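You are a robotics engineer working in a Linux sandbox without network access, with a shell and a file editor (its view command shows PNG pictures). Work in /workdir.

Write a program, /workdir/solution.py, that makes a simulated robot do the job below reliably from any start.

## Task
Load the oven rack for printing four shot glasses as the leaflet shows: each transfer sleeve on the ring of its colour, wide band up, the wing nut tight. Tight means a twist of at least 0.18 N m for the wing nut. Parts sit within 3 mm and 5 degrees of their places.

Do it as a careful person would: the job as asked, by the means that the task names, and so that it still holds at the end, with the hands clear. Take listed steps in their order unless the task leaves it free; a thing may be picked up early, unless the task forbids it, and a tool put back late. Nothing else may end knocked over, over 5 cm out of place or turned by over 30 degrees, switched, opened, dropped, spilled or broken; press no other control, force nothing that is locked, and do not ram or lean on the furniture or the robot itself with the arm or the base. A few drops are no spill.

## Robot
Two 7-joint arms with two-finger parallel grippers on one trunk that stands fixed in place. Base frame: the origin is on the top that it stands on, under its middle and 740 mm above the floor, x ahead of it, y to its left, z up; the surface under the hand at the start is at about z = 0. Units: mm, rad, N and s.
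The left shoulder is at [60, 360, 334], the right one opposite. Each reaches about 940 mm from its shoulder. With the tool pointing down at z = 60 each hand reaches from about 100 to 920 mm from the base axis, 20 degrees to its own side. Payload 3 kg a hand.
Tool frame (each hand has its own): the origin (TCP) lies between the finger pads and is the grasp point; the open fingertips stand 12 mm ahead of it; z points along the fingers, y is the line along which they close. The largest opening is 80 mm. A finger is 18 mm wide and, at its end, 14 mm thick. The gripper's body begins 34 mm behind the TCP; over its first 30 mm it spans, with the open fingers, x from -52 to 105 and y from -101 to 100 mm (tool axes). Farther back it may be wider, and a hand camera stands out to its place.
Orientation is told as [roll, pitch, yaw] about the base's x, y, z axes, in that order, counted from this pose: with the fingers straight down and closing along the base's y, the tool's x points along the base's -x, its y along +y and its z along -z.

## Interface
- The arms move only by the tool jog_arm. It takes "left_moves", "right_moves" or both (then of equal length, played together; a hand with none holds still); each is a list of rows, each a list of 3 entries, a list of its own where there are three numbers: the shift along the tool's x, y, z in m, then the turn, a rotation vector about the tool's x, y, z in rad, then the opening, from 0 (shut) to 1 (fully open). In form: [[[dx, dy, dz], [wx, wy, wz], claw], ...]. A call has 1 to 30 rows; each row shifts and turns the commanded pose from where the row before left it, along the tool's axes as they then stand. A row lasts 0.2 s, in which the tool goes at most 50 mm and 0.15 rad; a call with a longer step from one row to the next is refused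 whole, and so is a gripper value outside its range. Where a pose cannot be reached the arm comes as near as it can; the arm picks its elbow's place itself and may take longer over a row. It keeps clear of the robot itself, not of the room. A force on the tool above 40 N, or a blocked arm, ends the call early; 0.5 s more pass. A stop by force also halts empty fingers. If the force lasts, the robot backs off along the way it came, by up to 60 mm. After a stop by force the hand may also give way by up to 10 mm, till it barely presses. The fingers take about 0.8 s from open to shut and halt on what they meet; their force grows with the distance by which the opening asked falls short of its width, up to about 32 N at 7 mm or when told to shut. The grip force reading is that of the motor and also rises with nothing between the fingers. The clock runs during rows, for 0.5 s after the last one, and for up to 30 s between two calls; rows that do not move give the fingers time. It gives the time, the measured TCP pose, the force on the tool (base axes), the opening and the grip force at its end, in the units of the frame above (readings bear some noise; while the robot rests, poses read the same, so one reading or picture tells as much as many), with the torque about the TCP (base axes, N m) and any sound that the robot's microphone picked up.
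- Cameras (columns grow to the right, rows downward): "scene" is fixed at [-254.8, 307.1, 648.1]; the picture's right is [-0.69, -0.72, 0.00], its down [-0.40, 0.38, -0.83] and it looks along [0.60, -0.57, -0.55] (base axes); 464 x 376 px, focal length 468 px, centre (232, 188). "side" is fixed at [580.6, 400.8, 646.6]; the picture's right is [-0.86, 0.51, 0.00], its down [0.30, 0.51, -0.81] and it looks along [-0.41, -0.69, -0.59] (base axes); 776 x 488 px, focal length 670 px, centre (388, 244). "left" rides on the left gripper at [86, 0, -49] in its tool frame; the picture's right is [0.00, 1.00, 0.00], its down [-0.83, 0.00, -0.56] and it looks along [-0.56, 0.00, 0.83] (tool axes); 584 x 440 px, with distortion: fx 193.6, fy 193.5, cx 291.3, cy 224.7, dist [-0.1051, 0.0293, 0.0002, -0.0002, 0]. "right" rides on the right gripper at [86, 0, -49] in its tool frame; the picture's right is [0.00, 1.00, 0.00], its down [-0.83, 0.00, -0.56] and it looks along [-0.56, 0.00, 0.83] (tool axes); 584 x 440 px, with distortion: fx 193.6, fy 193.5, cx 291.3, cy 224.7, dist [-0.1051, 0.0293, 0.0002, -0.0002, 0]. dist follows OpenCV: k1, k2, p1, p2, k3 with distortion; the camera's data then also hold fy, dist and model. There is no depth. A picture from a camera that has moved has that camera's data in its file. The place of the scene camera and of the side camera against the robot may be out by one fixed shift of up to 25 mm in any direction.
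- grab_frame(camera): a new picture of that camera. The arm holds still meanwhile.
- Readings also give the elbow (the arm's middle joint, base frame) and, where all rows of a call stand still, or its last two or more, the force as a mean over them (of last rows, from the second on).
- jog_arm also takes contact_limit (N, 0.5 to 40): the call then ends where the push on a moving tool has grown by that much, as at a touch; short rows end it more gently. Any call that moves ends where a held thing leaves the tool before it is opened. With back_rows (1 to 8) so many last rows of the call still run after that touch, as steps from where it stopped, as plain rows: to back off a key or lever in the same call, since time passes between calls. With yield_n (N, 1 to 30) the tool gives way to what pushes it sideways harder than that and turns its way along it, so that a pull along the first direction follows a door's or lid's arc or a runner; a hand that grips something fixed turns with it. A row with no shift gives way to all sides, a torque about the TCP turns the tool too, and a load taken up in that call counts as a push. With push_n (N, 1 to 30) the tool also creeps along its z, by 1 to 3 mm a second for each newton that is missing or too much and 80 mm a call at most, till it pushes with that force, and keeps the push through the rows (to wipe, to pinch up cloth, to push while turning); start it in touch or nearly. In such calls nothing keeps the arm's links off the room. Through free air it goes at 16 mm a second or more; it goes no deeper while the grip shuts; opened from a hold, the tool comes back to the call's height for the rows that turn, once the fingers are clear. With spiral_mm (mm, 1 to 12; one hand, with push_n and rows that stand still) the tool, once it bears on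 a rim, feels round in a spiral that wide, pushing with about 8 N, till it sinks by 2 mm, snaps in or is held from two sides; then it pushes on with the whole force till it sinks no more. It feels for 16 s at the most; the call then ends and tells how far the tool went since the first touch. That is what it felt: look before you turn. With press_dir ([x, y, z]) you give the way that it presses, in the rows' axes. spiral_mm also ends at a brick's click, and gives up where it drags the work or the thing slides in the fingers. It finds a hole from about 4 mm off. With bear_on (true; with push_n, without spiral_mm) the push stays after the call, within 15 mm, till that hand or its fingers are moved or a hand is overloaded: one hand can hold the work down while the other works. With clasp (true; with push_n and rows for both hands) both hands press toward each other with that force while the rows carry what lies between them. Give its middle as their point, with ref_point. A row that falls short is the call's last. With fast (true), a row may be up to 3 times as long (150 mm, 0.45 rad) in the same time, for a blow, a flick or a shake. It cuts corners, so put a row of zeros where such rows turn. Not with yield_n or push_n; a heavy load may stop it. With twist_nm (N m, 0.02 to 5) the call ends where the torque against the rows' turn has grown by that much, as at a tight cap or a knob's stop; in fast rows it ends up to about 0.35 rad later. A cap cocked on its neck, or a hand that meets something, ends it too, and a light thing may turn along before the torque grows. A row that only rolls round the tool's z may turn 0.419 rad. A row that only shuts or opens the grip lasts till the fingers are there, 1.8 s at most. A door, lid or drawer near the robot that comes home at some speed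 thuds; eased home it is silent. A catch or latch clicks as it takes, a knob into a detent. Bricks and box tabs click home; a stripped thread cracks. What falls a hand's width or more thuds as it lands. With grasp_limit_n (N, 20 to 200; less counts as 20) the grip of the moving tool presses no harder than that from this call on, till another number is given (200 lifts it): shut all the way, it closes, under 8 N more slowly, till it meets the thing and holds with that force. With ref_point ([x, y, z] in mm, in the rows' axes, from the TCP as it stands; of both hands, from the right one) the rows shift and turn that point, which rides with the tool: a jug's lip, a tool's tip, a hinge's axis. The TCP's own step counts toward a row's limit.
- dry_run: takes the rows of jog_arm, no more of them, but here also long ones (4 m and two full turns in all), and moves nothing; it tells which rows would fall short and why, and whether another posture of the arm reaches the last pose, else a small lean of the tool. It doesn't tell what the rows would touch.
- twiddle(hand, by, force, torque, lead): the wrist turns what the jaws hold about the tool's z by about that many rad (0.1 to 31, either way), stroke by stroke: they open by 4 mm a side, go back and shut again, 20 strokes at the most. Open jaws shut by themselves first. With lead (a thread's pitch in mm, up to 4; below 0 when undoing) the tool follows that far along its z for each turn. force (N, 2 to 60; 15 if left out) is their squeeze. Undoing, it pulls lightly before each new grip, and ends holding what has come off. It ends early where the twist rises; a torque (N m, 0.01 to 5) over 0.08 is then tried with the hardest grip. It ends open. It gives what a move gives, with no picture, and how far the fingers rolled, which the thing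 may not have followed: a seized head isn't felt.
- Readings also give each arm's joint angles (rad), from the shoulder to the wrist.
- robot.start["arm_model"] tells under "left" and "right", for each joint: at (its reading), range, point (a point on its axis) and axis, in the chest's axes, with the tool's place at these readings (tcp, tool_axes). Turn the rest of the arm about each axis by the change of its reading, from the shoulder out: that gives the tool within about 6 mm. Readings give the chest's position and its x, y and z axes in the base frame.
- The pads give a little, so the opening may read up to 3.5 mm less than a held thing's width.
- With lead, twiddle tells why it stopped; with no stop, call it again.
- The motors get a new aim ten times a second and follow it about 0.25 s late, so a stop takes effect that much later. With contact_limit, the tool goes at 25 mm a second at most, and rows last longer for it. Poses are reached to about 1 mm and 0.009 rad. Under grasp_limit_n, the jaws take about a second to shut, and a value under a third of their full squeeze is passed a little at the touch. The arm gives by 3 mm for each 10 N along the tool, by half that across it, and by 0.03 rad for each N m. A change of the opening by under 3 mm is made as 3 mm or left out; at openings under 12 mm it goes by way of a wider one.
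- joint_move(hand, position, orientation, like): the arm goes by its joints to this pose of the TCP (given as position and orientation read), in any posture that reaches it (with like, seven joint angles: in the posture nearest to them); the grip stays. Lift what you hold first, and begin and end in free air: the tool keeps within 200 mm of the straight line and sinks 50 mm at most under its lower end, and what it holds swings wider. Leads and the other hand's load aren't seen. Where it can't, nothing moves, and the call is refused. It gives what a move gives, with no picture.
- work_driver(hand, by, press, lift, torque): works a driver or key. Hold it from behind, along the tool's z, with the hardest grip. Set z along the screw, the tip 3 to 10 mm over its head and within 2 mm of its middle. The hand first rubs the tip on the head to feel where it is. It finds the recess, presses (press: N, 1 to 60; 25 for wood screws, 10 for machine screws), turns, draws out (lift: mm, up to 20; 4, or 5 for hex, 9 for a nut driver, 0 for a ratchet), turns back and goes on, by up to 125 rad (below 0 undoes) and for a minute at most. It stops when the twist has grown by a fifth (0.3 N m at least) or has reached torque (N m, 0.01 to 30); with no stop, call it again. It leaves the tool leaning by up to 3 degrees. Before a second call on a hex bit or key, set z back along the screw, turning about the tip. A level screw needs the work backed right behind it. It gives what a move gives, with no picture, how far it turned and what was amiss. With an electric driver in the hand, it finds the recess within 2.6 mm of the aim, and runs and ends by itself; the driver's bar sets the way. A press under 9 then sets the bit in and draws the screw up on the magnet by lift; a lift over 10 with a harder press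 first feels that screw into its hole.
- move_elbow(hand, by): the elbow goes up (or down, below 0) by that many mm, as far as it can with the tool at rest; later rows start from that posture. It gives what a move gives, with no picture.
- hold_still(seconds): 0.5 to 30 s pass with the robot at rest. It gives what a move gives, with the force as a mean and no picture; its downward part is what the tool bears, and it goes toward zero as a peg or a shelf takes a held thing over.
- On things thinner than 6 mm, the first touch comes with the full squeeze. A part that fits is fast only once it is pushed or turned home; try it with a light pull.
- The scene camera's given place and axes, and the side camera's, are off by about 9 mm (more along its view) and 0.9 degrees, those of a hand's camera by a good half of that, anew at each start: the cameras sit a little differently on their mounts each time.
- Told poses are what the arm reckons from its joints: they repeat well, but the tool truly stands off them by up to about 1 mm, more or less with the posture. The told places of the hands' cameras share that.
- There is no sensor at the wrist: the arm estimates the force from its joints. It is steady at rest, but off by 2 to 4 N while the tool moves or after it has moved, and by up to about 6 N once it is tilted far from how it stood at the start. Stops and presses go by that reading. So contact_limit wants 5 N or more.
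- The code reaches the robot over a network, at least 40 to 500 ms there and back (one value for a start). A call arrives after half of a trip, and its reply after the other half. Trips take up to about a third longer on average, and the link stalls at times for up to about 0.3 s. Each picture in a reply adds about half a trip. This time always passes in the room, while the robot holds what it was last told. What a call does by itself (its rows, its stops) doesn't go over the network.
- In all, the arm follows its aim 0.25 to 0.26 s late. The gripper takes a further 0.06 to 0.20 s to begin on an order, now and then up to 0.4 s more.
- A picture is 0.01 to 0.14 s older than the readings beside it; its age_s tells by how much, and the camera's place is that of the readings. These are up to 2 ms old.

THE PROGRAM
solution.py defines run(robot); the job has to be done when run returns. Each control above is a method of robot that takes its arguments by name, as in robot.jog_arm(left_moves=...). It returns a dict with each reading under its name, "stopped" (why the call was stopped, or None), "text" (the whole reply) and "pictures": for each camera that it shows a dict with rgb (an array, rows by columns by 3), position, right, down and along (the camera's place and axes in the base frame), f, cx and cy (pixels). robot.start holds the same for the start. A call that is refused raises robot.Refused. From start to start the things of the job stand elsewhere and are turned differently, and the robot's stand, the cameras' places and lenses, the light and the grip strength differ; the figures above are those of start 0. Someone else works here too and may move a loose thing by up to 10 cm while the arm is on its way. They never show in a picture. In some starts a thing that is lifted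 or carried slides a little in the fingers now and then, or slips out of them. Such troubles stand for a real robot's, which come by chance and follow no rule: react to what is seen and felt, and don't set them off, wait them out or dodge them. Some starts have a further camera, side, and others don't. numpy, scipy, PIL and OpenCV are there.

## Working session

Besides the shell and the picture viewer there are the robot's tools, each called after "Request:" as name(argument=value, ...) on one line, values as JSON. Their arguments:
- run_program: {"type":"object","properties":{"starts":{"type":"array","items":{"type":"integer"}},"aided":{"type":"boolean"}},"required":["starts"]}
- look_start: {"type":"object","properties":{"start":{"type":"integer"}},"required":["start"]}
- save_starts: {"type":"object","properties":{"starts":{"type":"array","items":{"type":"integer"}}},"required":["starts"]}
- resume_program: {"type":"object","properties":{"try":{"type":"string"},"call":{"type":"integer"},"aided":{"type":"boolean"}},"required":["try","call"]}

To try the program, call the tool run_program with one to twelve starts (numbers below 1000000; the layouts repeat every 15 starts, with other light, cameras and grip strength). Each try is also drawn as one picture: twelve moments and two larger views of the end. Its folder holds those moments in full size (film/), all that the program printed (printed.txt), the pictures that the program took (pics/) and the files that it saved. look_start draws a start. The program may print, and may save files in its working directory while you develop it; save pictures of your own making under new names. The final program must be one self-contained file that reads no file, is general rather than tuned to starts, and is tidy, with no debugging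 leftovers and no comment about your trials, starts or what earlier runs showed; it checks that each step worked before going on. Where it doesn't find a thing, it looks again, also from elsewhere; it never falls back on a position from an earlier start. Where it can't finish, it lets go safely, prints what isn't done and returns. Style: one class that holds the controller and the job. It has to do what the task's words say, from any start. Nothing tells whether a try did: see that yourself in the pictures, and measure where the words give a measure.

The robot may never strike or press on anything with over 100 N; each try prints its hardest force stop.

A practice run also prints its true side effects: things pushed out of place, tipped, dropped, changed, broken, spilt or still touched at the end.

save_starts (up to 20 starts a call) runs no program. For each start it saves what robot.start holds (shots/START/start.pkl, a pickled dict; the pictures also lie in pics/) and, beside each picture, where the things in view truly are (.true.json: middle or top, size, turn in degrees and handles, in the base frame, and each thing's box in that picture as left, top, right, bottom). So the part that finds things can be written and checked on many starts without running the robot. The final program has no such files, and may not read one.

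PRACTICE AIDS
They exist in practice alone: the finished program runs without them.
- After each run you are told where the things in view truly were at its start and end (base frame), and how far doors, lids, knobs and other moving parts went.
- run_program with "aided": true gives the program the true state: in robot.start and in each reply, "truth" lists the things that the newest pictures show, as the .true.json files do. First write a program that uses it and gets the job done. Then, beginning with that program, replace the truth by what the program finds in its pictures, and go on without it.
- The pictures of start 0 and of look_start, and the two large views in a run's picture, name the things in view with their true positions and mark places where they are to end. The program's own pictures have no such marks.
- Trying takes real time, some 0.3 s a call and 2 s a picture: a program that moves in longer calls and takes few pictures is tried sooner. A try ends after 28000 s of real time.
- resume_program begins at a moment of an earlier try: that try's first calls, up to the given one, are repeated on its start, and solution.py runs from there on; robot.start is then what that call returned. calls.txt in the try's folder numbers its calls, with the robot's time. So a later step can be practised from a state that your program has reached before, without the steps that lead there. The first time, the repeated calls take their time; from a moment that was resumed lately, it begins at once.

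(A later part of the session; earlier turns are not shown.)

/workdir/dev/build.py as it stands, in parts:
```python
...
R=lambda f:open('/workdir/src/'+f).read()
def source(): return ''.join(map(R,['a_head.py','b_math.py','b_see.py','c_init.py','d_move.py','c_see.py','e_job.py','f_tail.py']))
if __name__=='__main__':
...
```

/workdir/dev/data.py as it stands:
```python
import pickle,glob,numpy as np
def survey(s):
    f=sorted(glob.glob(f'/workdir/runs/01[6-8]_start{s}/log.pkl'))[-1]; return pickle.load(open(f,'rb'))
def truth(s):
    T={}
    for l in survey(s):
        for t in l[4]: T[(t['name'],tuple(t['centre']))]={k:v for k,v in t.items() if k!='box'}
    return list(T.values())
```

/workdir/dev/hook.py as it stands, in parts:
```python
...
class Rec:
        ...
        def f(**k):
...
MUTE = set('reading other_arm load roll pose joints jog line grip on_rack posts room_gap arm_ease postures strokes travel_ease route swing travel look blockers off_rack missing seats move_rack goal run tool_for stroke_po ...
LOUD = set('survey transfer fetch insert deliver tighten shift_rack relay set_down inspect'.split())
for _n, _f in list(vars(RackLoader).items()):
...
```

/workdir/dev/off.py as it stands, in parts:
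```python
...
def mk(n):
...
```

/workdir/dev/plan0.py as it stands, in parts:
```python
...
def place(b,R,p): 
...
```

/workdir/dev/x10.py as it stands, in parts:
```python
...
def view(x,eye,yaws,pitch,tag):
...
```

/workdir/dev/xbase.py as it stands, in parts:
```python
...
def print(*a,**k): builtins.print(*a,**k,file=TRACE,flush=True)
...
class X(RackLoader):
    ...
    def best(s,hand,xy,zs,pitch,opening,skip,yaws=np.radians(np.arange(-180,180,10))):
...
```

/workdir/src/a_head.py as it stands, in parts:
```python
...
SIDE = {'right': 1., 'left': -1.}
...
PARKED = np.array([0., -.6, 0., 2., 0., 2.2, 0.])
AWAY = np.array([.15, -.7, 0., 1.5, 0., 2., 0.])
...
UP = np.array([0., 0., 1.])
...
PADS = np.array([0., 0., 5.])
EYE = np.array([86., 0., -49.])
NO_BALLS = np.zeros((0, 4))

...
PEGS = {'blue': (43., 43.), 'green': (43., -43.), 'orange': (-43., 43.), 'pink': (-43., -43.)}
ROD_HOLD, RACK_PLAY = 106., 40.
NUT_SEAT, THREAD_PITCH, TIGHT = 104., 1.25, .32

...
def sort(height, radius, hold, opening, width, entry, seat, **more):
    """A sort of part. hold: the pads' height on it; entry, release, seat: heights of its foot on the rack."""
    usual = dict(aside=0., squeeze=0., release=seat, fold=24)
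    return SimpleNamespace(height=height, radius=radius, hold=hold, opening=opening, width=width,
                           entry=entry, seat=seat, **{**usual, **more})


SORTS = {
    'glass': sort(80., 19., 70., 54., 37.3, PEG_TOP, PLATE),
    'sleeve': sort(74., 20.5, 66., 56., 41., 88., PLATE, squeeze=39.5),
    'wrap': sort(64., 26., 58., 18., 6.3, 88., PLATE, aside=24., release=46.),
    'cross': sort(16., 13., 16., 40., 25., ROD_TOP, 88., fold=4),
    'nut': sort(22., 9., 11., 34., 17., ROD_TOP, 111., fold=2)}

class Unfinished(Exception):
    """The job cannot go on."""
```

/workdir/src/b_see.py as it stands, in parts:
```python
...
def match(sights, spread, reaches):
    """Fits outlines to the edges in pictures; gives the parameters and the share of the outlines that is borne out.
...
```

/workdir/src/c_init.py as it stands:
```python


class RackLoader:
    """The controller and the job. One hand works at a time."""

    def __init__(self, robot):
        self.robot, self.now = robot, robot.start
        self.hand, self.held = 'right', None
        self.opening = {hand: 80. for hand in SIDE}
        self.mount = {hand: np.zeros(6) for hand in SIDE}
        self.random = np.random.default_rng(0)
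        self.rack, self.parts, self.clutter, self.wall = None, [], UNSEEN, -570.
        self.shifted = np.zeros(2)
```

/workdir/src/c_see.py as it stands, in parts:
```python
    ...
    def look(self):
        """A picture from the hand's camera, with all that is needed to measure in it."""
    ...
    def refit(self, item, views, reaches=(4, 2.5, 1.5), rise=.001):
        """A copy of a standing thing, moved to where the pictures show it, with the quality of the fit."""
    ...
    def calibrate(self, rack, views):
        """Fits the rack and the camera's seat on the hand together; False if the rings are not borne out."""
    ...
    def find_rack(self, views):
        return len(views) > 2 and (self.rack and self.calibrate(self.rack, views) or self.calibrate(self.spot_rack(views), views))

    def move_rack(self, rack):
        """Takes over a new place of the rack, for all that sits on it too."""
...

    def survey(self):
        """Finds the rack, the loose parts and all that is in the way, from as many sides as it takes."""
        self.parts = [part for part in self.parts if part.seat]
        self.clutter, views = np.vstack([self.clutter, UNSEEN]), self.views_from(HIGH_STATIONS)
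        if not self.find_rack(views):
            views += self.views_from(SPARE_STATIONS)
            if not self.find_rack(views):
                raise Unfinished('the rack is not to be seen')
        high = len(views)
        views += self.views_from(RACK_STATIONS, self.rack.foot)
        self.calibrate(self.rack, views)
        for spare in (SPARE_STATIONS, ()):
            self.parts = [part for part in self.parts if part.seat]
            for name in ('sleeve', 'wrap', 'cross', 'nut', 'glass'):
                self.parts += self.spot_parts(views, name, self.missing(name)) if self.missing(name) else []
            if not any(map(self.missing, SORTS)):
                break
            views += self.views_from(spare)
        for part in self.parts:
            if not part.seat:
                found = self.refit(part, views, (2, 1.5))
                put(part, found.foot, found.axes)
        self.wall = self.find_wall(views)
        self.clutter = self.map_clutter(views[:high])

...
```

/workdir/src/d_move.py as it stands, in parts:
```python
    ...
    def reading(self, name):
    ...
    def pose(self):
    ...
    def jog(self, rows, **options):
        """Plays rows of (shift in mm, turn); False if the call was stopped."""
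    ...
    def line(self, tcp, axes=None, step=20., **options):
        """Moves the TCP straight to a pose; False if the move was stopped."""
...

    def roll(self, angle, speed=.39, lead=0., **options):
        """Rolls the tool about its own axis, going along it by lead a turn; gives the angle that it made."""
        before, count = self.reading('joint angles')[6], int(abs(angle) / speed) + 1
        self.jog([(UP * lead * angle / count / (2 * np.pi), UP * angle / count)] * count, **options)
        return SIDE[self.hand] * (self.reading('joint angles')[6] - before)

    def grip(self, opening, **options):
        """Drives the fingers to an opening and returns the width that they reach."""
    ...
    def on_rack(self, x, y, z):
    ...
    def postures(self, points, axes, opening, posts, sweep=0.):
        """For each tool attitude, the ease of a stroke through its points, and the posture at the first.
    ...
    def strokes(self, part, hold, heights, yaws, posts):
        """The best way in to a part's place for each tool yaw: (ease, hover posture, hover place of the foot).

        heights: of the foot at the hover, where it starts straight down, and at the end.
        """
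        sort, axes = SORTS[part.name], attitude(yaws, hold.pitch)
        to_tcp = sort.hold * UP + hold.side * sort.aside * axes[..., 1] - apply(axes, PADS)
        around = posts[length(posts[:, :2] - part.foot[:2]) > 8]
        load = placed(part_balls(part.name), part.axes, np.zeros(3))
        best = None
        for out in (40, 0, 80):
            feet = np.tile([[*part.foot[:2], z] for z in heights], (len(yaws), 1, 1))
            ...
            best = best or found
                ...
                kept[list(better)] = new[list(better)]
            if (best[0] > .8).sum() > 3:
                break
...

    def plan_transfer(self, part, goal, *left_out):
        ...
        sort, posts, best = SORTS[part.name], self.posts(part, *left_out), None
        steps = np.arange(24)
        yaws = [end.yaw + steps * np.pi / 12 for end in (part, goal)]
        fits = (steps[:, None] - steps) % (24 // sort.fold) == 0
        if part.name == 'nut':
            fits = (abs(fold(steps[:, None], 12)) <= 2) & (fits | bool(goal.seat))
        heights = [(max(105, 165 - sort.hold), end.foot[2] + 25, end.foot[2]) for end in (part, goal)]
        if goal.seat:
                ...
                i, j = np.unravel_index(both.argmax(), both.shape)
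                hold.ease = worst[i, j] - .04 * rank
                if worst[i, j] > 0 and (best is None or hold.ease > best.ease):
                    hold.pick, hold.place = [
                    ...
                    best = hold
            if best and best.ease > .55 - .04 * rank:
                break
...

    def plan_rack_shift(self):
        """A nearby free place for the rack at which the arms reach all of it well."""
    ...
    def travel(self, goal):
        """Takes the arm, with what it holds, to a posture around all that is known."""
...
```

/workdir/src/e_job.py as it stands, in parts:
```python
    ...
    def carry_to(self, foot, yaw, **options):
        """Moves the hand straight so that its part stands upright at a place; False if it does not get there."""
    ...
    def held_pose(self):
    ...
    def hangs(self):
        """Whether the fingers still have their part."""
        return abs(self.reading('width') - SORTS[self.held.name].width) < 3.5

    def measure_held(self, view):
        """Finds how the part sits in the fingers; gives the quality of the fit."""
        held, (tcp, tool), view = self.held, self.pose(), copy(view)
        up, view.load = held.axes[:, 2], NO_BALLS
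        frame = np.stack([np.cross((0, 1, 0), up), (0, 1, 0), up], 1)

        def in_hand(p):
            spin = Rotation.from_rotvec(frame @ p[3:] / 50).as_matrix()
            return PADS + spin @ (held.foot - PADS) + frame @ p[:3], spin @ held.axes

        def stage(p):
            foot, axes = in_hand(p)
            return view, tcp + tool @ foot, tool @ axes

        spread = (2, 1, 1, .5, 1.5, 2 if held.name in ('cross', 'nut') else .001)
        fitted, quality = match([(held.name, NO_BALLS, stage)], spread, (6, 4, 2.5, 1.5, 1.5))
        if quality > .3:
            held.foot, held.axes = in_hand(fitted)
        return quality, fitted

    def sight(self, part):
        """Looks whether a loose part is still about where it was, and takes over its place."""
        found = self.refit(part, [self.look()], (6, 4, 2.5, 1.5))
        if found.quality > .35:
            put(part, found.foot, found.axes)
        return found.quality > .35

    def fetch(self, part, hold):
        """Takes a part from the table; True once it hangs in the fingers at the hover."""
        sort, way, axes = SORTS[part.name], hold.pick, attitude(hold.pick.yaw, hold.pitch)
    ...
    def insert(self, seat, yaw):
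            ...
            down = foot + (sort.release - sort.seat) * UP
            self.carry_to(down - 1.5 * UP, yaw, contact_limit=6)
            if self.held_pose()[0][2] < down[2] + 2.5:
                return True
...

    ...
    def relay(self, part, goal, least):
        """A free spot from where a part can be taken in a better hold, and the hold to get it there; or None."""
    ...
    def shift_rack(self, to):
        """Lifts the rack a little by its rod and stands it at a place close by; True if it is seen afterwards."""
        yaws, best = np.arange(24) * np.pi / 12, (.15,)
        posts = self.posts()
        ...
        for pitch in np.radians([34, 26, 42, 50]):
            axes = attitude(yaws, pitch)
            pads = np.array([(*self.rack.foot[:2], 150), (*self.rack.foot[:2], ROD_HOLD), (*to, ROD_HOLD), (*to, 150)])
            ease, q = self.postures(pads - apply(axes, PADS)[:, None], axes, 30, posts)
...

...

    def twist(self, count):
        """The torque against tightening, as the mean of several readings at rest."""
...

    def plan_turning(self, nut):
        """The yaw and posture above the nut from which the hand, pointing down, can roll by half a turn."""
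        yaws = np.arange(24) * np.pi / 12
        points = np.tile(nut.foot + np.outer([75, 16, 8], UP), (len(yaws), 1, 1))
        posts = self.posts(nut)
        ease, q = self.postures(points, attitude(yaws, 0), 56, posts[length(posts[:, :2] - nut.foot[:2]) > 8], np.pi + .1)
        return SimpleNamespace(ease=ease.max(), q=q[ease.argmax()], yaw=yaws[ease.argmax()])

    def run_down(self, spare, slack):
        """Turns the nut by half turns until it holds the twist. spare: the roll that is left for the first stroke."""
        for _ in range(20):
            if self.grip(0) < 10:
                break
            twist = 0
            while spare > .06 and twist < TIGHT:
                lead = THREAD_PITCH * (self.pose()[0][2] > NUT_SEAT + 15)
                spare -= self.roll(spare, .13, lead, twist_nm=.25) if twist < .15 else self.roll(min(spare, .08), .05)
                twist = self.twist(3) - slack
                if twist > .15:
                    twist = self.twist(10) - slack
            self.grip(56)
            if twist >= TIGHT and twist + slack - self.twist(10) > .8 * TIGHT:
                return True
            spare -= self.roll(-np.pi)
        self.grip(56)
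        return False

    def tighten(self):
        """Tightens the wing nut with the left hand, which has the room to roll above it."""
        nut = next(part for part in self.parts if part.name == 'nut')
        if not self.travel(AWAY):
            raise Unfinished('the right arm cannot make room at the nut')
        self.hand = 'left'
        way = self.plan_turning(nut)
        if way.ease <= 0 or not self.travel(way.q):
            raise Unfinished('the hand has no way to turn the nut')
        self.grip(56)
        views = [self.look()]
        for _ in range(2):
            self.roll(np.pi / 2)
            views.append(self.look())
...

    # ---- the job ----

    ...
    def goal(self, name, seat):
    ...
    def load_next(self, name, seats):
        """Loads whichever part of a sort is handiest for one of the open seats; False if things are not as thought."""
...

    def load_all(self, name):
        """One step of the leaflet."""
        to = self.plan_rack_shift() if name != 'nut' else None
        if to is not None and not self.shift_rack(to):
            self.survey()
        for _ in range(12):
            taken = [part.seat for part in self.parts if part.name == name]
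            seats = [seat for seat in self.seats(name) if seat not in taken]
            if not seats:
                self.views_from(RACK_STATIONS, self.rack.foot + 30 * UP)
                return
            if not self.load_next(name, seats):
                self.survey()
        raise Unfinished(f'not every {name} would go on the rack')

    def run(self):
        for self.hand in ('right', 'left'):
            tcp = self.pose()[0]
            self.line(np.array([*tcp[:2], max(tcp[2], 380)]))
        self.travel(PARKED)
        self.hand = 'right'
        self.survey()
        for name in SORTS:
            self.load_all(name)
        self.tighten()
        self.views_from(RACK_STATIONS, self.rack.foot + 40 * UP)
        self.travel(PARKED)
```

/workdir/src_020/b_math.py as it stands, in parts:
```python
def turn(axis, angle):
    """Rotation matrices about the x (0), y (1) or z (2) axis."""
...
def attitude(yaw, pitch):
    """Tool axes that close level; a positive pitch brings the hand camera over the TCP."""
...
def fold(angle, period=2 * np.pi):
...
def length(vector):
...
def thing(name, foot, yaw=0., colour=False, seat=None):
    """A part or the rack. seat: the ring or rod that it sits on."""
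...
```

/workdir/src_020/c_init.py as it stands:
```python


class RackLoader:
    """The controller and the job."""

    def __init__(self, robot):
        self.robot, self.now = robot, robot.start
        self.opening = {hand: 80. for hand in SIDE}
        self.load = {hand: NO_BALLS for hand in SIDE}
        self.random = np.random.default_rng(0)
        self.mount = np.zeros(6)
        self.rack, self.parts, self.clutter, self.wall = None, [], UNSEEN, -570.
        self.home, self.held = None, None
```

```bash
cd /workdir; cp -r src src_025; python - <<'E'
def sub(p,*pairs):
    p='src/'+p; s=open(p).read()
    for a,b in zip(pairs[::2],pairs[1::2]):
        assert s.count(a)==1,(p,a,s.count(a)); s=s.replace(a,b)
    open(p,'w').write(s)
sub('a_head.py',"NO_BALLS =","YAWS = np.arange(48) * np.pi / 24\nNO_BALLS =",
 "release=seat, fold=24)","release=seat, fold=len(YAWS), snug=False)",
 "88., fold=4)","88., fold=4, snug=True)","111., fold=2)","111., fold=2, snug=True)",
 "NUT_SEAT, THREAD_PITCH, TIGHT = 104., 1.25, .32","NUT_SEAT, TIGHT = 104., .28")
sub('d_move.py',"""        steps = np.arange(24)
        yaws = [end.yaw + steps * np.pi / 12 for end in (part, goal)]
        fits = (steps[:, None] - steps) % (24 // sort.fold) == 0
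        if part.name == 'nut':
            fits = (abs(fold(steps[:, None], 12)) <= 2) & (fits | bool(goal.seat))
""","""        yaws = [end.yaw + YAWS for end in (part, goal)]
        fits = abs(fold(YAWS[:, None] - YAWS, 2 * np.pi / sort.fold)) < .01
        if part.name == 'nut':
            fits = (abs(fold(YAWS[:, None], np.pi)) < .53) & (fits | bool(goal.seat))
""","(best[0] > .8).sum() > 3","(best[0] > .8).sum() > 7",
"""    def roll(self, angle, speed=.39, lead=0., **options):
        \"\"\"Rolls the tool about its own axis, going along it by lead a turn; gives the angle that it made.\"\"\"""",
"""    def roll(self, angle, speed=.39, **options):
        \"\"\"Rolls the tool about its own axis; gives the angle that it made.\"\"\"""",
"[(UP * lead * angle / count / (2 * np.pi), UP * angle / count)]","[(np.zeros(3), UP * angle / count)]")
sub('c_see.py',"""    def survey(self):
""","""    def survey(self, doubted=None):
""","""        self.calibrate(self.rack, views)
        for spare""","""        self.calibrate(self.rack, views)
        self.parts = [part for part in self.parts if part.name != doubted or self.refit(part, views, rise=3).quality > .35]
        for spare""")
sub('e_job.py',"return abs(self.reading('width') - SORTS[self.held.name].width) < 3.5",
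"return abs(self.reading('width') - SORTS[self.held.name].width) < 3.5 and self.reading('finger_force') > 1.2",
"""        held, (tcp, tool), view = self.held, self.pose(), copy(view)
        up, view.load = held.axes[:, 2], NO_BALLS
        frame = np.stack([np.cross((0, 1, 0), up), (0, 1, 0), up], 1)

        def in_hand(p):
            spin = Rotation.from_rotvec(frame @ p[3:] / 50).as_matrix()
            return PADS + spin @ (held.foot - PADS) + frame @ p[:3], spin @ held.axes

        def stage(p):
            foot, axes = in_hand(p)
            return view, tcp + tool @ foot, tool @ axes

        spread = (2, 1, 1, .5, 1.5, 2 if held.name in ('cross', 'nut') else .001)
        fitted, quality = match([(held.name, NO_BALLS, stage)], spread, (6, 4, 2.5, 1.5, 1.5))
        if quality > .3:
            held.foot, held.axes = in_hand(fitted)
        return quality, fitted
""","""        held, (tcp, tool), view = self.held, self.pose(), copy(view)
        up, view.load = held.axes[:, 2], NO_BALLS
        frame = np.stack([np.cross((0, 1, 0), up), (0, 1, 0), up], 1)
        spread = (2, 1, 1, .5, 1.5, 2 if held.name in ('cross', 'nut') else .001)

        def in_hand(p):
            spin = Rotation.from_rotvec(frame @ p[3:] / 50).as_matrix()
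            return PADS + spin @ (held.foot - PADS) + frame @ p[:3], spin @ held.axes

        def fit(guess):
            def stage(p):
                foot, axes = in_hand(guess + p)
                return view, tcp + tool @ foot, tool @ axes

            fitted, quality = match([(held.name, NO_BALLS, stage)], spread, (6, 4, 2.5, 1.5, 1.5))
            return quality, guess + fitted

        quality, change = fit(np.zeros(6))
        if quality < .55:
            slid = max((fit(np.array([0, 0, drop, 0, tilt, 0.])) for drop in range(5, -21, -5) for tilt in (-12, -6, 0, 6, 12)),
                       key=lambda found: found[0] - .004 * length(found[1]))
            if slid[0] > quality + .08:
                quality, change = fit(slid[1])
        if quality > .33:
            held.foot, held.axes = in_hand(change)
        return quality, change
""",
"""            self.carry_to(down - 1.5 * UP, yaw, contact_limit=6)
            if self.held_pose""","""            if sort.snug or attempt and not sort.squeeze:
                self.carry_to(above - 5.5 * UP, yaw, step=3.)
                self.jog([(np.zeros(3), np.zeros(3))] * 3, push_n=8, spiral_mm=3, press_dir=(-UP @ self.pose()[1]).tolist())
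            else:
                self.carry_to(down - 1.5 * UP, yaw, contact_limit=6)
            if self.held_pose""",
"yaws, best = np.arange(24) * np.pi / 12, (.15,)","best = (.15,)","axes = attitude(yaws, pitch)\n            pads","axes = attitude(YAWS, pitch)\n            pads")
s=open('src/e_job.py').read()
a=s.index("    def twist(self"); b=s.index("    # ---- the job ----")
s=s[:a]+'''    def plan_turning(self, nut):
        """The yaw and posture above the nut from which the hand, pointing down, can roll by half a turn."""
        points = np.tile(nut.foot + np.outer([75, 16, 8], UP), (len(YAWS), 1, 1))
        posts = self.posts(nut)
        ease, q = self.postures(points, attitude(YAWS, 0), 56, posts[length(posts[:, :2] - nut.foot[:2]) > 8], np.pi + .1)
        return SimpleNamespace(ease=ease.max(), q=q[ease.argmax()], yaw=YAWS[ease.argmax()])

    def sight_nut(self, way, height):
        """The nut on its rod, from three pictures over half a turn of the hand above it."""
        if not self.travel(way.q):
            raise Unfinished('the hand has no way to the wing nut')
        views = [self.look()]
        for _ in range(2):
            self.roll(np.pi / 2)
            views.append(self.look())
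        if not self.find_rack(views):
            raise Unfinished('the rack is not to be seen from above the wing nut')
        self.parts = [part for part in self.parts if part.name != 'nut']
        nut = max((self.refit(thing('nut', self.on_rack(0, 0, height), yaw, seat='rod'), views, rise=3) for yaw in YAWS[:24:3]),
                  key=lambda found: found.quality)
        self.parts.append(nut)
        return nut

    def run_down(self, tcp, spare):
        """Turns the nut by half turns until it holds the twist. spare: the roll that is left for the first stroke."""
        for _ in range(24):
            if self.grip(0) < 10:
                break
            spare -= self.roll(spare, .13, twist_nm=TIGHT)
            loaded = self.reading('wrist_torque')[2]
            self.grip(56)
            if loaded - self.reading('wrist_torque')[2] > TIGHT:
                return True
            if spare < .1:
                spare -= self.roll(-np.pi)
                self.line(tcp, attitude(self.reading('orientation')[2], 0))
        self.grip(56)
        return False

    def tighten(self):
        """Tightens the wing nut with the left hand, which has the room to roll above it."""
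        if not self.travel(AWAY):
            raise Unfinished('the right arm cannot make room at the wing nut')
        self.hand = 'left'
        way = self.plan_turning(next(part for part in self.parts if part.name == 'nut'))
        if way.ease <= 0:
            raise Unfinished('the hand has no room to turn the wing nut')
        self.grip(56)
        nut = self.sight_nut(way, SORTS['nut'].seat)
        for _ in range(3):
            spare = (nut.yaw - way.yaw) % np.pi
            self.roll(-spare)
            tcp, axes = self.on_rack(0, 0, NUT_SEAT + 15.5), attitude(way.yaw + spare - np.pi, 0)
            tight = self.line(tcp + 32 * UP, axes) and self.line(tcp, axes, contact_limit=7) and self.run_down(tcp, spare)
            self.line(self.pose()[0] + 65 * UP)
            nut = self.sight_nut(way, NUT_SEAT)
            if tight and nut.quality > .4 and nut.foot[2] < NUT_SEAT + 3.5:
                return
        raise Unfinished('the wing nut is not tight')

'''+s[b:]
a=s.index("    def load_all")
s=s[:a]+'''    def load_all(self, name):
        """One step of the leaflet."""
        to = self.plan_rack_shift() if name != 'nut' else None
        if to is not None and not self.shift_rack(to):
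            self.survey()
        for _ in range(14):
            taken = [part.seat for part in self.parts if part.name == name]
            seats = [seat for seat in self.seats(name) if seat not in taken]
            if not seats:
                return
            if not self.load_next(name, seats):
                self.survey(name)
        raise Unfinished(f'not every {name} would go on the rack')

    def withdraw(self):
        """Stands down whatever is still held and takes the hand out of the way."""
        if self.held and self.hangs():
            self.line(self.pose()[0] - self.held_pose()[0][2] * UP, contact_limit=6)
            self.grip(SORTS[self.held.name].opening)
        self.held, tcp = None, self.pose()[0]
        self.line(np.array([*tcp[:2], max(tcp[2], 180)]), contact_limit=15)
        self.travel(PARKED)

    def run(self):
        steps = [f'put on every {name}' for name in SORTS] + ['tighten the wing nut']
        try:
            for hand in SIDE:
                self.hand = hand
                self.line(np.array([*self.pose()[0][:2], max(self.pose()[0][2], 380)]))
            self.travel(PARKED)
            self.hand = 'right'
            self.survey()
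            for name in SORTS:
                self.load_all(name)
                steps.pop(0)
            self.tighten()
            print('The rack is loaded and the wing nut is tight.')
        except (Unfinished, self.robot.Refused) as reason:
            print(f'Stopped: {reason}. Not done: {", ".join(steps)}.')
        self.withdraw()
'''
open('src/e_job.py','w').write(s)
E
cd dev; (OMP_NUM_THREADS=1 python feas.py 1 0 1 2 3 4 5 6 7 > ../tmp/f1.txt 2>&1 &); OMP_NUM_THREADS=1 timeout 570 python feas.py 1 8 9 10 11 12 13 14 > ../tmp/f2.txt 2>&1; sleep 25; cat ../tmp/f1.txt ../tmp/f2.txt
```

```text
START 0 shift [20. 20.] near r 159 rL 655 glass pink 0.25(p50 1.3/0.4); sleeve pink NONE;    11 s
START 1 shift None near r 191 rL 792 sleeve pink 0.35(p34 0.4/1.3);    10 s
START 2 shift [28. 28.] near r 174 rL 653 sleeve pink 0.29(p42 0.6/0.3);    11 s
START 3 shift [ 8. 16.] near r 167 rL 770    11 s
START 4 shift [16.  4.] near r 184 rL 789    9 s
START 5 shift [36.  8.] near r 182 rL 774    7 s
START 6 shift [40.  0.] near r 170 rL 787 sleeve orange 0.25(p42 1.4/0.3);    15 s
START 7 shift [16.  0.] near r 176 rL 684 sleeve pink NONE;    9 s
START 8 shift [36. 16.] near r 176 rL 761    7 s
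START 9 shift [16. 16.] near r 166 rL 756    10 s
START 10 shift [24. 12.] near r 181 rL 774    7 s
START 11 shift None near r 190 rL 780 sleeve pink 0.27(p34 0.3/1.3);    12 s
START 12 shift [24. 12.] near r 183 rL 783    8 s
START 13 shift [12.  8.] near r 178 rL 775 sleeve pink 0.12(p42 0.2/1.0);    10 s
START 14 shift [ 28. -12.] near r 178 rL 784    10 s
```

```bash
cd /workdir; cat > dev/sub.py <<'E'
def sub(p,*pairs):
    p='/workdir/src/'+p; s=open(p).read()
    for a,b in zip(pairs[::2],pairs[1::2]):
        assert s.count(a)==1,(p,a,s.count(a)); s=s.replace(a,b)
    open(p,'w').write(s)
E
cd dev; python - <<'E'
from sub import sub
sub('d_move.py',"""                hold.ease = worst[i, j] - .04 * rank
                if worst[i, j] > 0 and (best is None or hold.ease > best.ease):""","""                hold.ease, hold.worth = worst[i, j], worst[i, j] - .03 * rank
                if hold.ease > 0 and (best is None or hold.worth > best.worth):""",
"if best and best.ease > .55 - .04 * rank:","if best and best.worth > .55 - .03 * rank:")
E
cat > rel.py <<'E'
from off import *
def show(h): return 'NONE' if h is None else '%.2f(p%.0f %.1f/%.1f yaw %.0f/%.0f)'%(h.ease,np.degrees(h.pitch),h.pick.ease,h.place.ease,np.degrees(fold(h.pick.yaw)),np.degrees(fold(h.place.yaw)))
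for n in (0,7,13):
    x=mk(n); to=x.plan_rack_shift(); x.rack.foot[:2]=to; t=time.time()
    p=[p for p in x.parts if p.colour=='pink'][0]
    for name in ('glass','sleeve'):
        for q,c in zip([q for q in x.parts if q.name==name],PEGS):
            if q is not p: q.seat=q.colour or c; q.foot=x.goal(name,q.seat).foot
    r=x.relay(p,x.goal('sleeve','pink'),0); print(n,r and (r[0].foot,show(r[1])),time.time()-t)
E
python rel.py
```

```text
0 (array([ 475., -310.,    0.]), '0.40(p86 0.4/1.1 yaw 15/-136)') 7.9017486572265625
7 (array([ 475., -310.,    0.]), '0.36(p66 0.4/1.3 yaw 22/112)') 2.9726462364196777
13 (array([ 460., -325.,    0.]), '0.13(p42 0.1/1.3 yaw -53/118)') 1.219611406326294
```

```bash
cd /workdir; sed -i "s/LOUD = set('survey/LOUD = set('withdraw survey/" dev/hook.py; python dev/build.py
```

```text
1323 lines
```

Request:
run_program(starts=[0,1,13,3], aided=true)

```text
start 0: the program ran to its end; ended at 524 s after 403 calls; force stops 0; side effects: none; picture: runs/026_start0/film.png
truly, at the start (base frame, mm): oven rack middle [234.0, -286.0, 59.0], turned -90.0 degrees; white shot glass middle [179.0, -428.0, 40.0], turned -70.0 degrees; sunrise transfer sleeve middle [370.0, -455.0, 37.0], turned -89.0 degrees; silicone wrap middle [223.0, -147.0, 32.0], turned -76.0 degrees; white shot glass middle [292.0, -414.0, 40.0], turned -76.0 degrees; flower transfer sleeve middle [160.0, -494.0, 37.0], turned -84.0 degrees; silicone wrap middle [106.0, -93.0, 32.0], turned -85.0 degrees; white shot glass middle [446.0, -367.0, 40.0], turned -96.0 degrees; mountain transfer sleeve middle [464.0, -524.0, 37.0], turned -86.0 degrees; silicone wrap middle [299.0, -148.0, 32.0], turned -80.0 degrees; white shot glass middle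 [371.0, -392.0, 40.0], turned -81.0 degrees; wave transfer sleeve middle [302.0, -522.0, 37.0], turned -15.0 degrees; silicone wrap middle [275.0, -54.0, 32.0], turned -96.0 degrees; hold-down cross middle [456.0, -108.0, 8.0], turned -102.0 degrees; wing nut middle [369.0, -242.0, 11.0], turned -18.0 degrees; shipping label middle [412.0, 35.0, 75.0], turned -90.0 degrees
truly, at the end (base frame, mm): oven rack middle [254.0, -265.0, 59.0], turned -87.0 degrees; white shot glass middle [295.0, -220.0, 48.0], turned 15.0 degrees; sunrise transfer sleeve middle [209.0, -224.0, 45.0], turned -88.0 degrees; silicone wrap middle [294.0, -222.0, 40.0], turned -96.0 degrees; white shot glass middle [299.0, -306.0, 48.0], turned -43.0 degrees; flower transfer sleeve middle [214.0, -310.0, 45.0], turned -16.0 degrees; silicone wrap middle [300.0, -306.0, 40.0], turned -52.0 degrees; white shot glass middle [214.0, -310.0, 48.0], turned 132.0 degrees; mountain transfer sleeve middle [299.0, -306.0, 45.0], turned -137.0 degrees; silicone wrap middle [208.0, -224.0, 40.0], turned -91.0 degrees; white shot glass middle [209.0, -224.0, 48.0], turned -70.0 degrees; wave transfer sleeve middle [295.0, -221.0, 45.0], turned -33.0 degrees; silicone wrap middle [214.0, -310.0, 40.0], turned 158.0 degrees; hold-down cross middle [254.0, -264.0, 96.0], turned 6.0 degrees; wing nut middle [254.0, -265.0, 122.0], turned 18.0 degrees
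Stopped: the rack is not to be seen from above the wing nut. Not done: tighten the wing nut.

start 1: the program ran to its end; ended at 978 s after 643 calls; force stops 0; side effects: none; picture: runs/026_start1/film.png
truly, at the start (base frame, mm): oven rack middle [291.0, -398.0, 59.0], turned -94.0 degrees; white shot glass middle [159.0, -516.0, 40.0], turned -101.0 degrees; sunrise transfer sleeve middle [362.0, -618.0, 37.0], turned -89.0 degrees; silicone wrap middle [179.0, -243.0, 32.0], turned -71.0 degrees; white shot glass middle [236.0, -532.0, 40.0], turned -91.0 degrees; silicone wrap middle [209.0, -144.0, 32.0], turned -96.0 degrees; white shot glass middle [436.0, -427.0, 40.0], turned -63.0 degrees; mountain transfer sleeve middle [437.0, -595.0, 37.0], turned -39.0 degrees; silicone wrap middle [299.0, -257.0, 32.0], turned -101.0 degrees; white shot glass middle [454.0, -502.0, 40.0], turned -60.0 degrees; wave transfer sleeve middle [303.0, -536.0, 37.0], turned -28.0 degrees; silicone wrap middle [289.0, -176.0, 32.0], turned -61.0 degrees; hold-down cross middle [426.0, -220.0, 8.0], turned -96.0 degrees; wing nut middle [439.0, -345.0, 11.0], turned 4.0 degrees; leaflet middle [601.0, -415.0, 139.0], turned -92.0 degrees; shipping label middle [412.0, -65.0, 75.0], turned -90.0 degrees
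truly, at the end (base frame, mm): oven rack middle [292.0, -397.0, 59.0], turned -103.0 degrees; white shot glass middle [325.0, -448.0, 48.0], turned -106.0 degrees; sunrise transfer sleeve middle [259.0, -345.0, 45.0], turned -115.0 degrees; silicone wrap middle [326.0, -447.0, 40.0], turned -120.0 degrees; white shot glass middle [343.0, -364.0, 48.0], turned -105.0 degrees; flower transfer sleeve middle [240.0, -430.0, 45.0], turned 158.0 degrees; silicone wrap middle [239.0, -431.0, 40.0], turned -160.0 degrees; white shot glass middle [241.0, -430.0, 48.0], turned 142.0 degrees; mountain transfer sleeve middle [326.0, -448.0, 45.0], turned -140.0 degrees; silicone wrap middle [344.0, -363.0, 40.0], turned -100.0 degrees; white shot glass middle [259.0, -346.0, 48.0], turned 137.0 degrees; wave transfer sleeve middle [343.0, -363.0, 45.0], turned -16.0 degrees; silicone wrap middle [260.0, -344.0, 40.0], turned -125.0 degrees; hold-down cross middle [292.0, -398.0, 96.0], turned -12.0 degrees; wing nut middle [292.0, -397.0, 115.0], turned 126.0 degrees
Stopped: the rack is not to be seen from above the wing nut. Not done: tighten the wing nut.

start 13: the program ran to its end; ended at 1301 s after 834 calls; force stops 0; side effects: none; picture: runs/026_start13/film.png
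truly, at the start (base frame, mm): oven rack middle [269.0, -391.0, 59.0], turned -89.0 degrees; white shot glass middle [229.0, -532.0, 40.0], turned -96.0 degrees; sunrise transfer sleeve middle [362.0, -598.0, 37.0], turned -90.0 degrees; silicone wrap middle [219.0, -258.0, 32.0], turned -92.0 degrees; white shot glass middle [290.0, -526.0, 40.0], turned -90.0 degrees; silicone wrap middle [161.0, -162.0, 32.0], turned -93.0 degrees; white shot glass middle [439.0, -470.0, 40.0], turned -85.0 degrees; mountain transfer sleeve middle [443.0, -629.0, 37.0], turned -59.0 degrees; silicone wrap middle [298.0, -252.0, 32.0], turned -96.0 degrees; white shot glass middle [420.0, -526.0, 40.0], turned -92.0 degrees; wave transfer sleeve middle [259.0, -604.0, 37.0], turned -54.0 degrees; silicone wrap middle [293.0, -146.0, 32.0], turned -86.0 degrees; hold-down cross middle [419.0, -216.0, 8.0], turned -94.0 degrees; wing nut middle [427.0, -393.0, 11.0], turned 2.0 degrees; shipping label middle [412.0, -65.0, 75.0], turned -90.0 degrees; label feeder middle [438.0, -65.0, 38.0], turned -90.0 degrees
truly, at the end (base frame, mm): oven rack middle [280.0, -387.0, 59.0], turned -98.0 degrees; white shot glass middle [329.0, -350.0, 48.0], turned -59.0 degrees; sunrise transfer sleeve middle [244.0, -338.0, 45.0], turned -99.0 degrees; silicone wrap middle [328.0, -349.0, 40.0], turned -104.0 degrees; white shot glass middle [318.0, -435.0, 48.0], turned -73.0 degrees; flower transfer sleeve middle [233.0, -423.0, 45.0], turned -91.0 degrees; silicone wrap middle [316.0, -435.0, 40.0], turned -106.0 degrees; white shot glass middle [243.0, -339.0, 48.0], turned -140.0 degrees; mountain transfer sleeve middle [317.0, -435.0, 45.0], turned 173.0 degrees; silicone wrap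 middle [244.0, -338.0, 40.0], turned -134.0 degrees; white shot glass middle [232.0, -423.0, 48.0], turned -5.0 degrees; wave transfer sleeve middle [328.0, -350.0, 45.0], turned -145.0 degrees; silicone wrap middle [233.0, -423.0, 40.0], turned -120.0 degrees; hold-down cross middle [375.0, -433.0, 15.0], turned 9.0 degrees; wing nut middle [438.0, -402.0, 11.0], turned 64.0 degrees
truly, parts that move: brown carton right bottom flap turns from 90 (shut) to 0 (open) degrees: -0 at the start, -0 to -0 on the way, -0 at the end
Stopped: not every cross would go on the rack. Not done: put on every cross, put on every nut, tighten the wing nut.

start 3: the program ran to its end; ended at 767 s after 549 calls; force stops 0; side effects: none; picture: runs/026_start3/film.png
truly, at the start (base frame, mm): oven rack middle [261.0, -397.0, 59.0], turned -90.0 degrees; white shot glass middle [131.0, -512.0, 40.0], turned -127.0 degrees; sunrise transfer sleeve middle [359.0, -591.0, 37.0], turned -79.0 degrees; silicone wrap middle [229.0, -237.0, 32.0], turned -90.0 degrees; white shot glass middle [383.0, -430.0, 40.0], turned -91.0 degrees; flower transfer sleeve middle [209.0, -601.0, 37.0], turned -93.0 degrees; silicone wrap middle [117.0, -171.0, 32.0], turned -60.0 degrees; white shot glass middle [466.0, -409.0, 40.0], turned -71.0 degrees; mountain transfer sleeve middle [452.0, -551.0, 37.0], turned -60.0 degrees; silicone wrap middle [317.0, -263.0, 32.0], turned -82.0 degrees; white shot glass middle [450.0, -477.0, 40.0], turned -73.0 degrees; wave transfer sleeve middle [277.0, -615.0, 37.0], turned -49.0 degrees; silicone wrap middle [287.0, -151.0, 32.0], turned -73.0 degrees; hold-down cross middle [435.0, -229.0, 8.0], turned -83.0 degrees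; wing nut middle [451.0, -331.0, 11.0], turned -10.0 degrees; shipping label middle [412.0, -65.0, 75.0], turned -90.0 degrees
truly, at the end (base frame, mm): oven rack middle [280.0, -385.0, 59.0], turned -90.0 degrees; white shot glass middle [323.0, -427.0, 48.0], turned -127.0 degrees; sunrise transfer sleeve middle [237.0, -341.0, 45.0], turned -86.0 degrees; silicone wrap middle [323.0, -341.0, 40.0], turned -137.0 degrees; white shot glass middle [323.0, -342.0, 48.0], turned -84.0 degrees; flower transfer sleeve middle [238.0, -427.0, 45.0], turned -174.0 degrees; silicone wrap middle [323.0, -429.0, 40.0], turned 177.0 degrees; white shot glass middle [238.0, -342.0, 48.0], turned -162.0 degrees; mountain transfer sleeve middle [323.0, -428.0, 45.0], turned 97.0 degrees; silicone wrap middle [238.0, -426.0, 40.0], turned -120.0 degrees; white shot glass middle [238.0, -428.0, 48.0], turned 10.0 degrees; wave transfer sleeve middle [323.0, -342.0, 45.0], turned -102.0 degrees; silicone wrap middle [237.0, -341.0, 40.0], turned -125.0 degrees; hold-down cross middle [280.0, -384.0, 96.0], turned -1.0 degrees; wing nut middle [280.0, -385.0, 115.0], turned 96.0 degrees
The rack is loaded and the wing nut is tight.
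```

```bash
cd /workdir; for r in runs/026*; do echo $r; cat $r/printed.txt | tail -3; tail -1 $r/trace.txt; done
```

```text
runs/026_start0
Stopped: the rack is not to be seen from above the wing nut. Not done: tighten the wing nut.
END real 379 s, robot 524 s, 401 calls, 121 pics
runs/026_start1
Stopped: the rack is not to be seen from above the wing nut. Not done: tighten the wing nut.
END real 663 s, robot 978 s, 640 calls, 117 pics
runs/026_start13
Stopped: not every cross would go on the rack. Not done: put on every cross, put on every nut, tighten the wing nut.
END real 882 s, robot 1301 s, 831 calls, 293 pics
runs/026_start3
The rack is loaded and the wing nut is tight.
END real 548 s, robot 767 s, 543 calls, 131 pics
```

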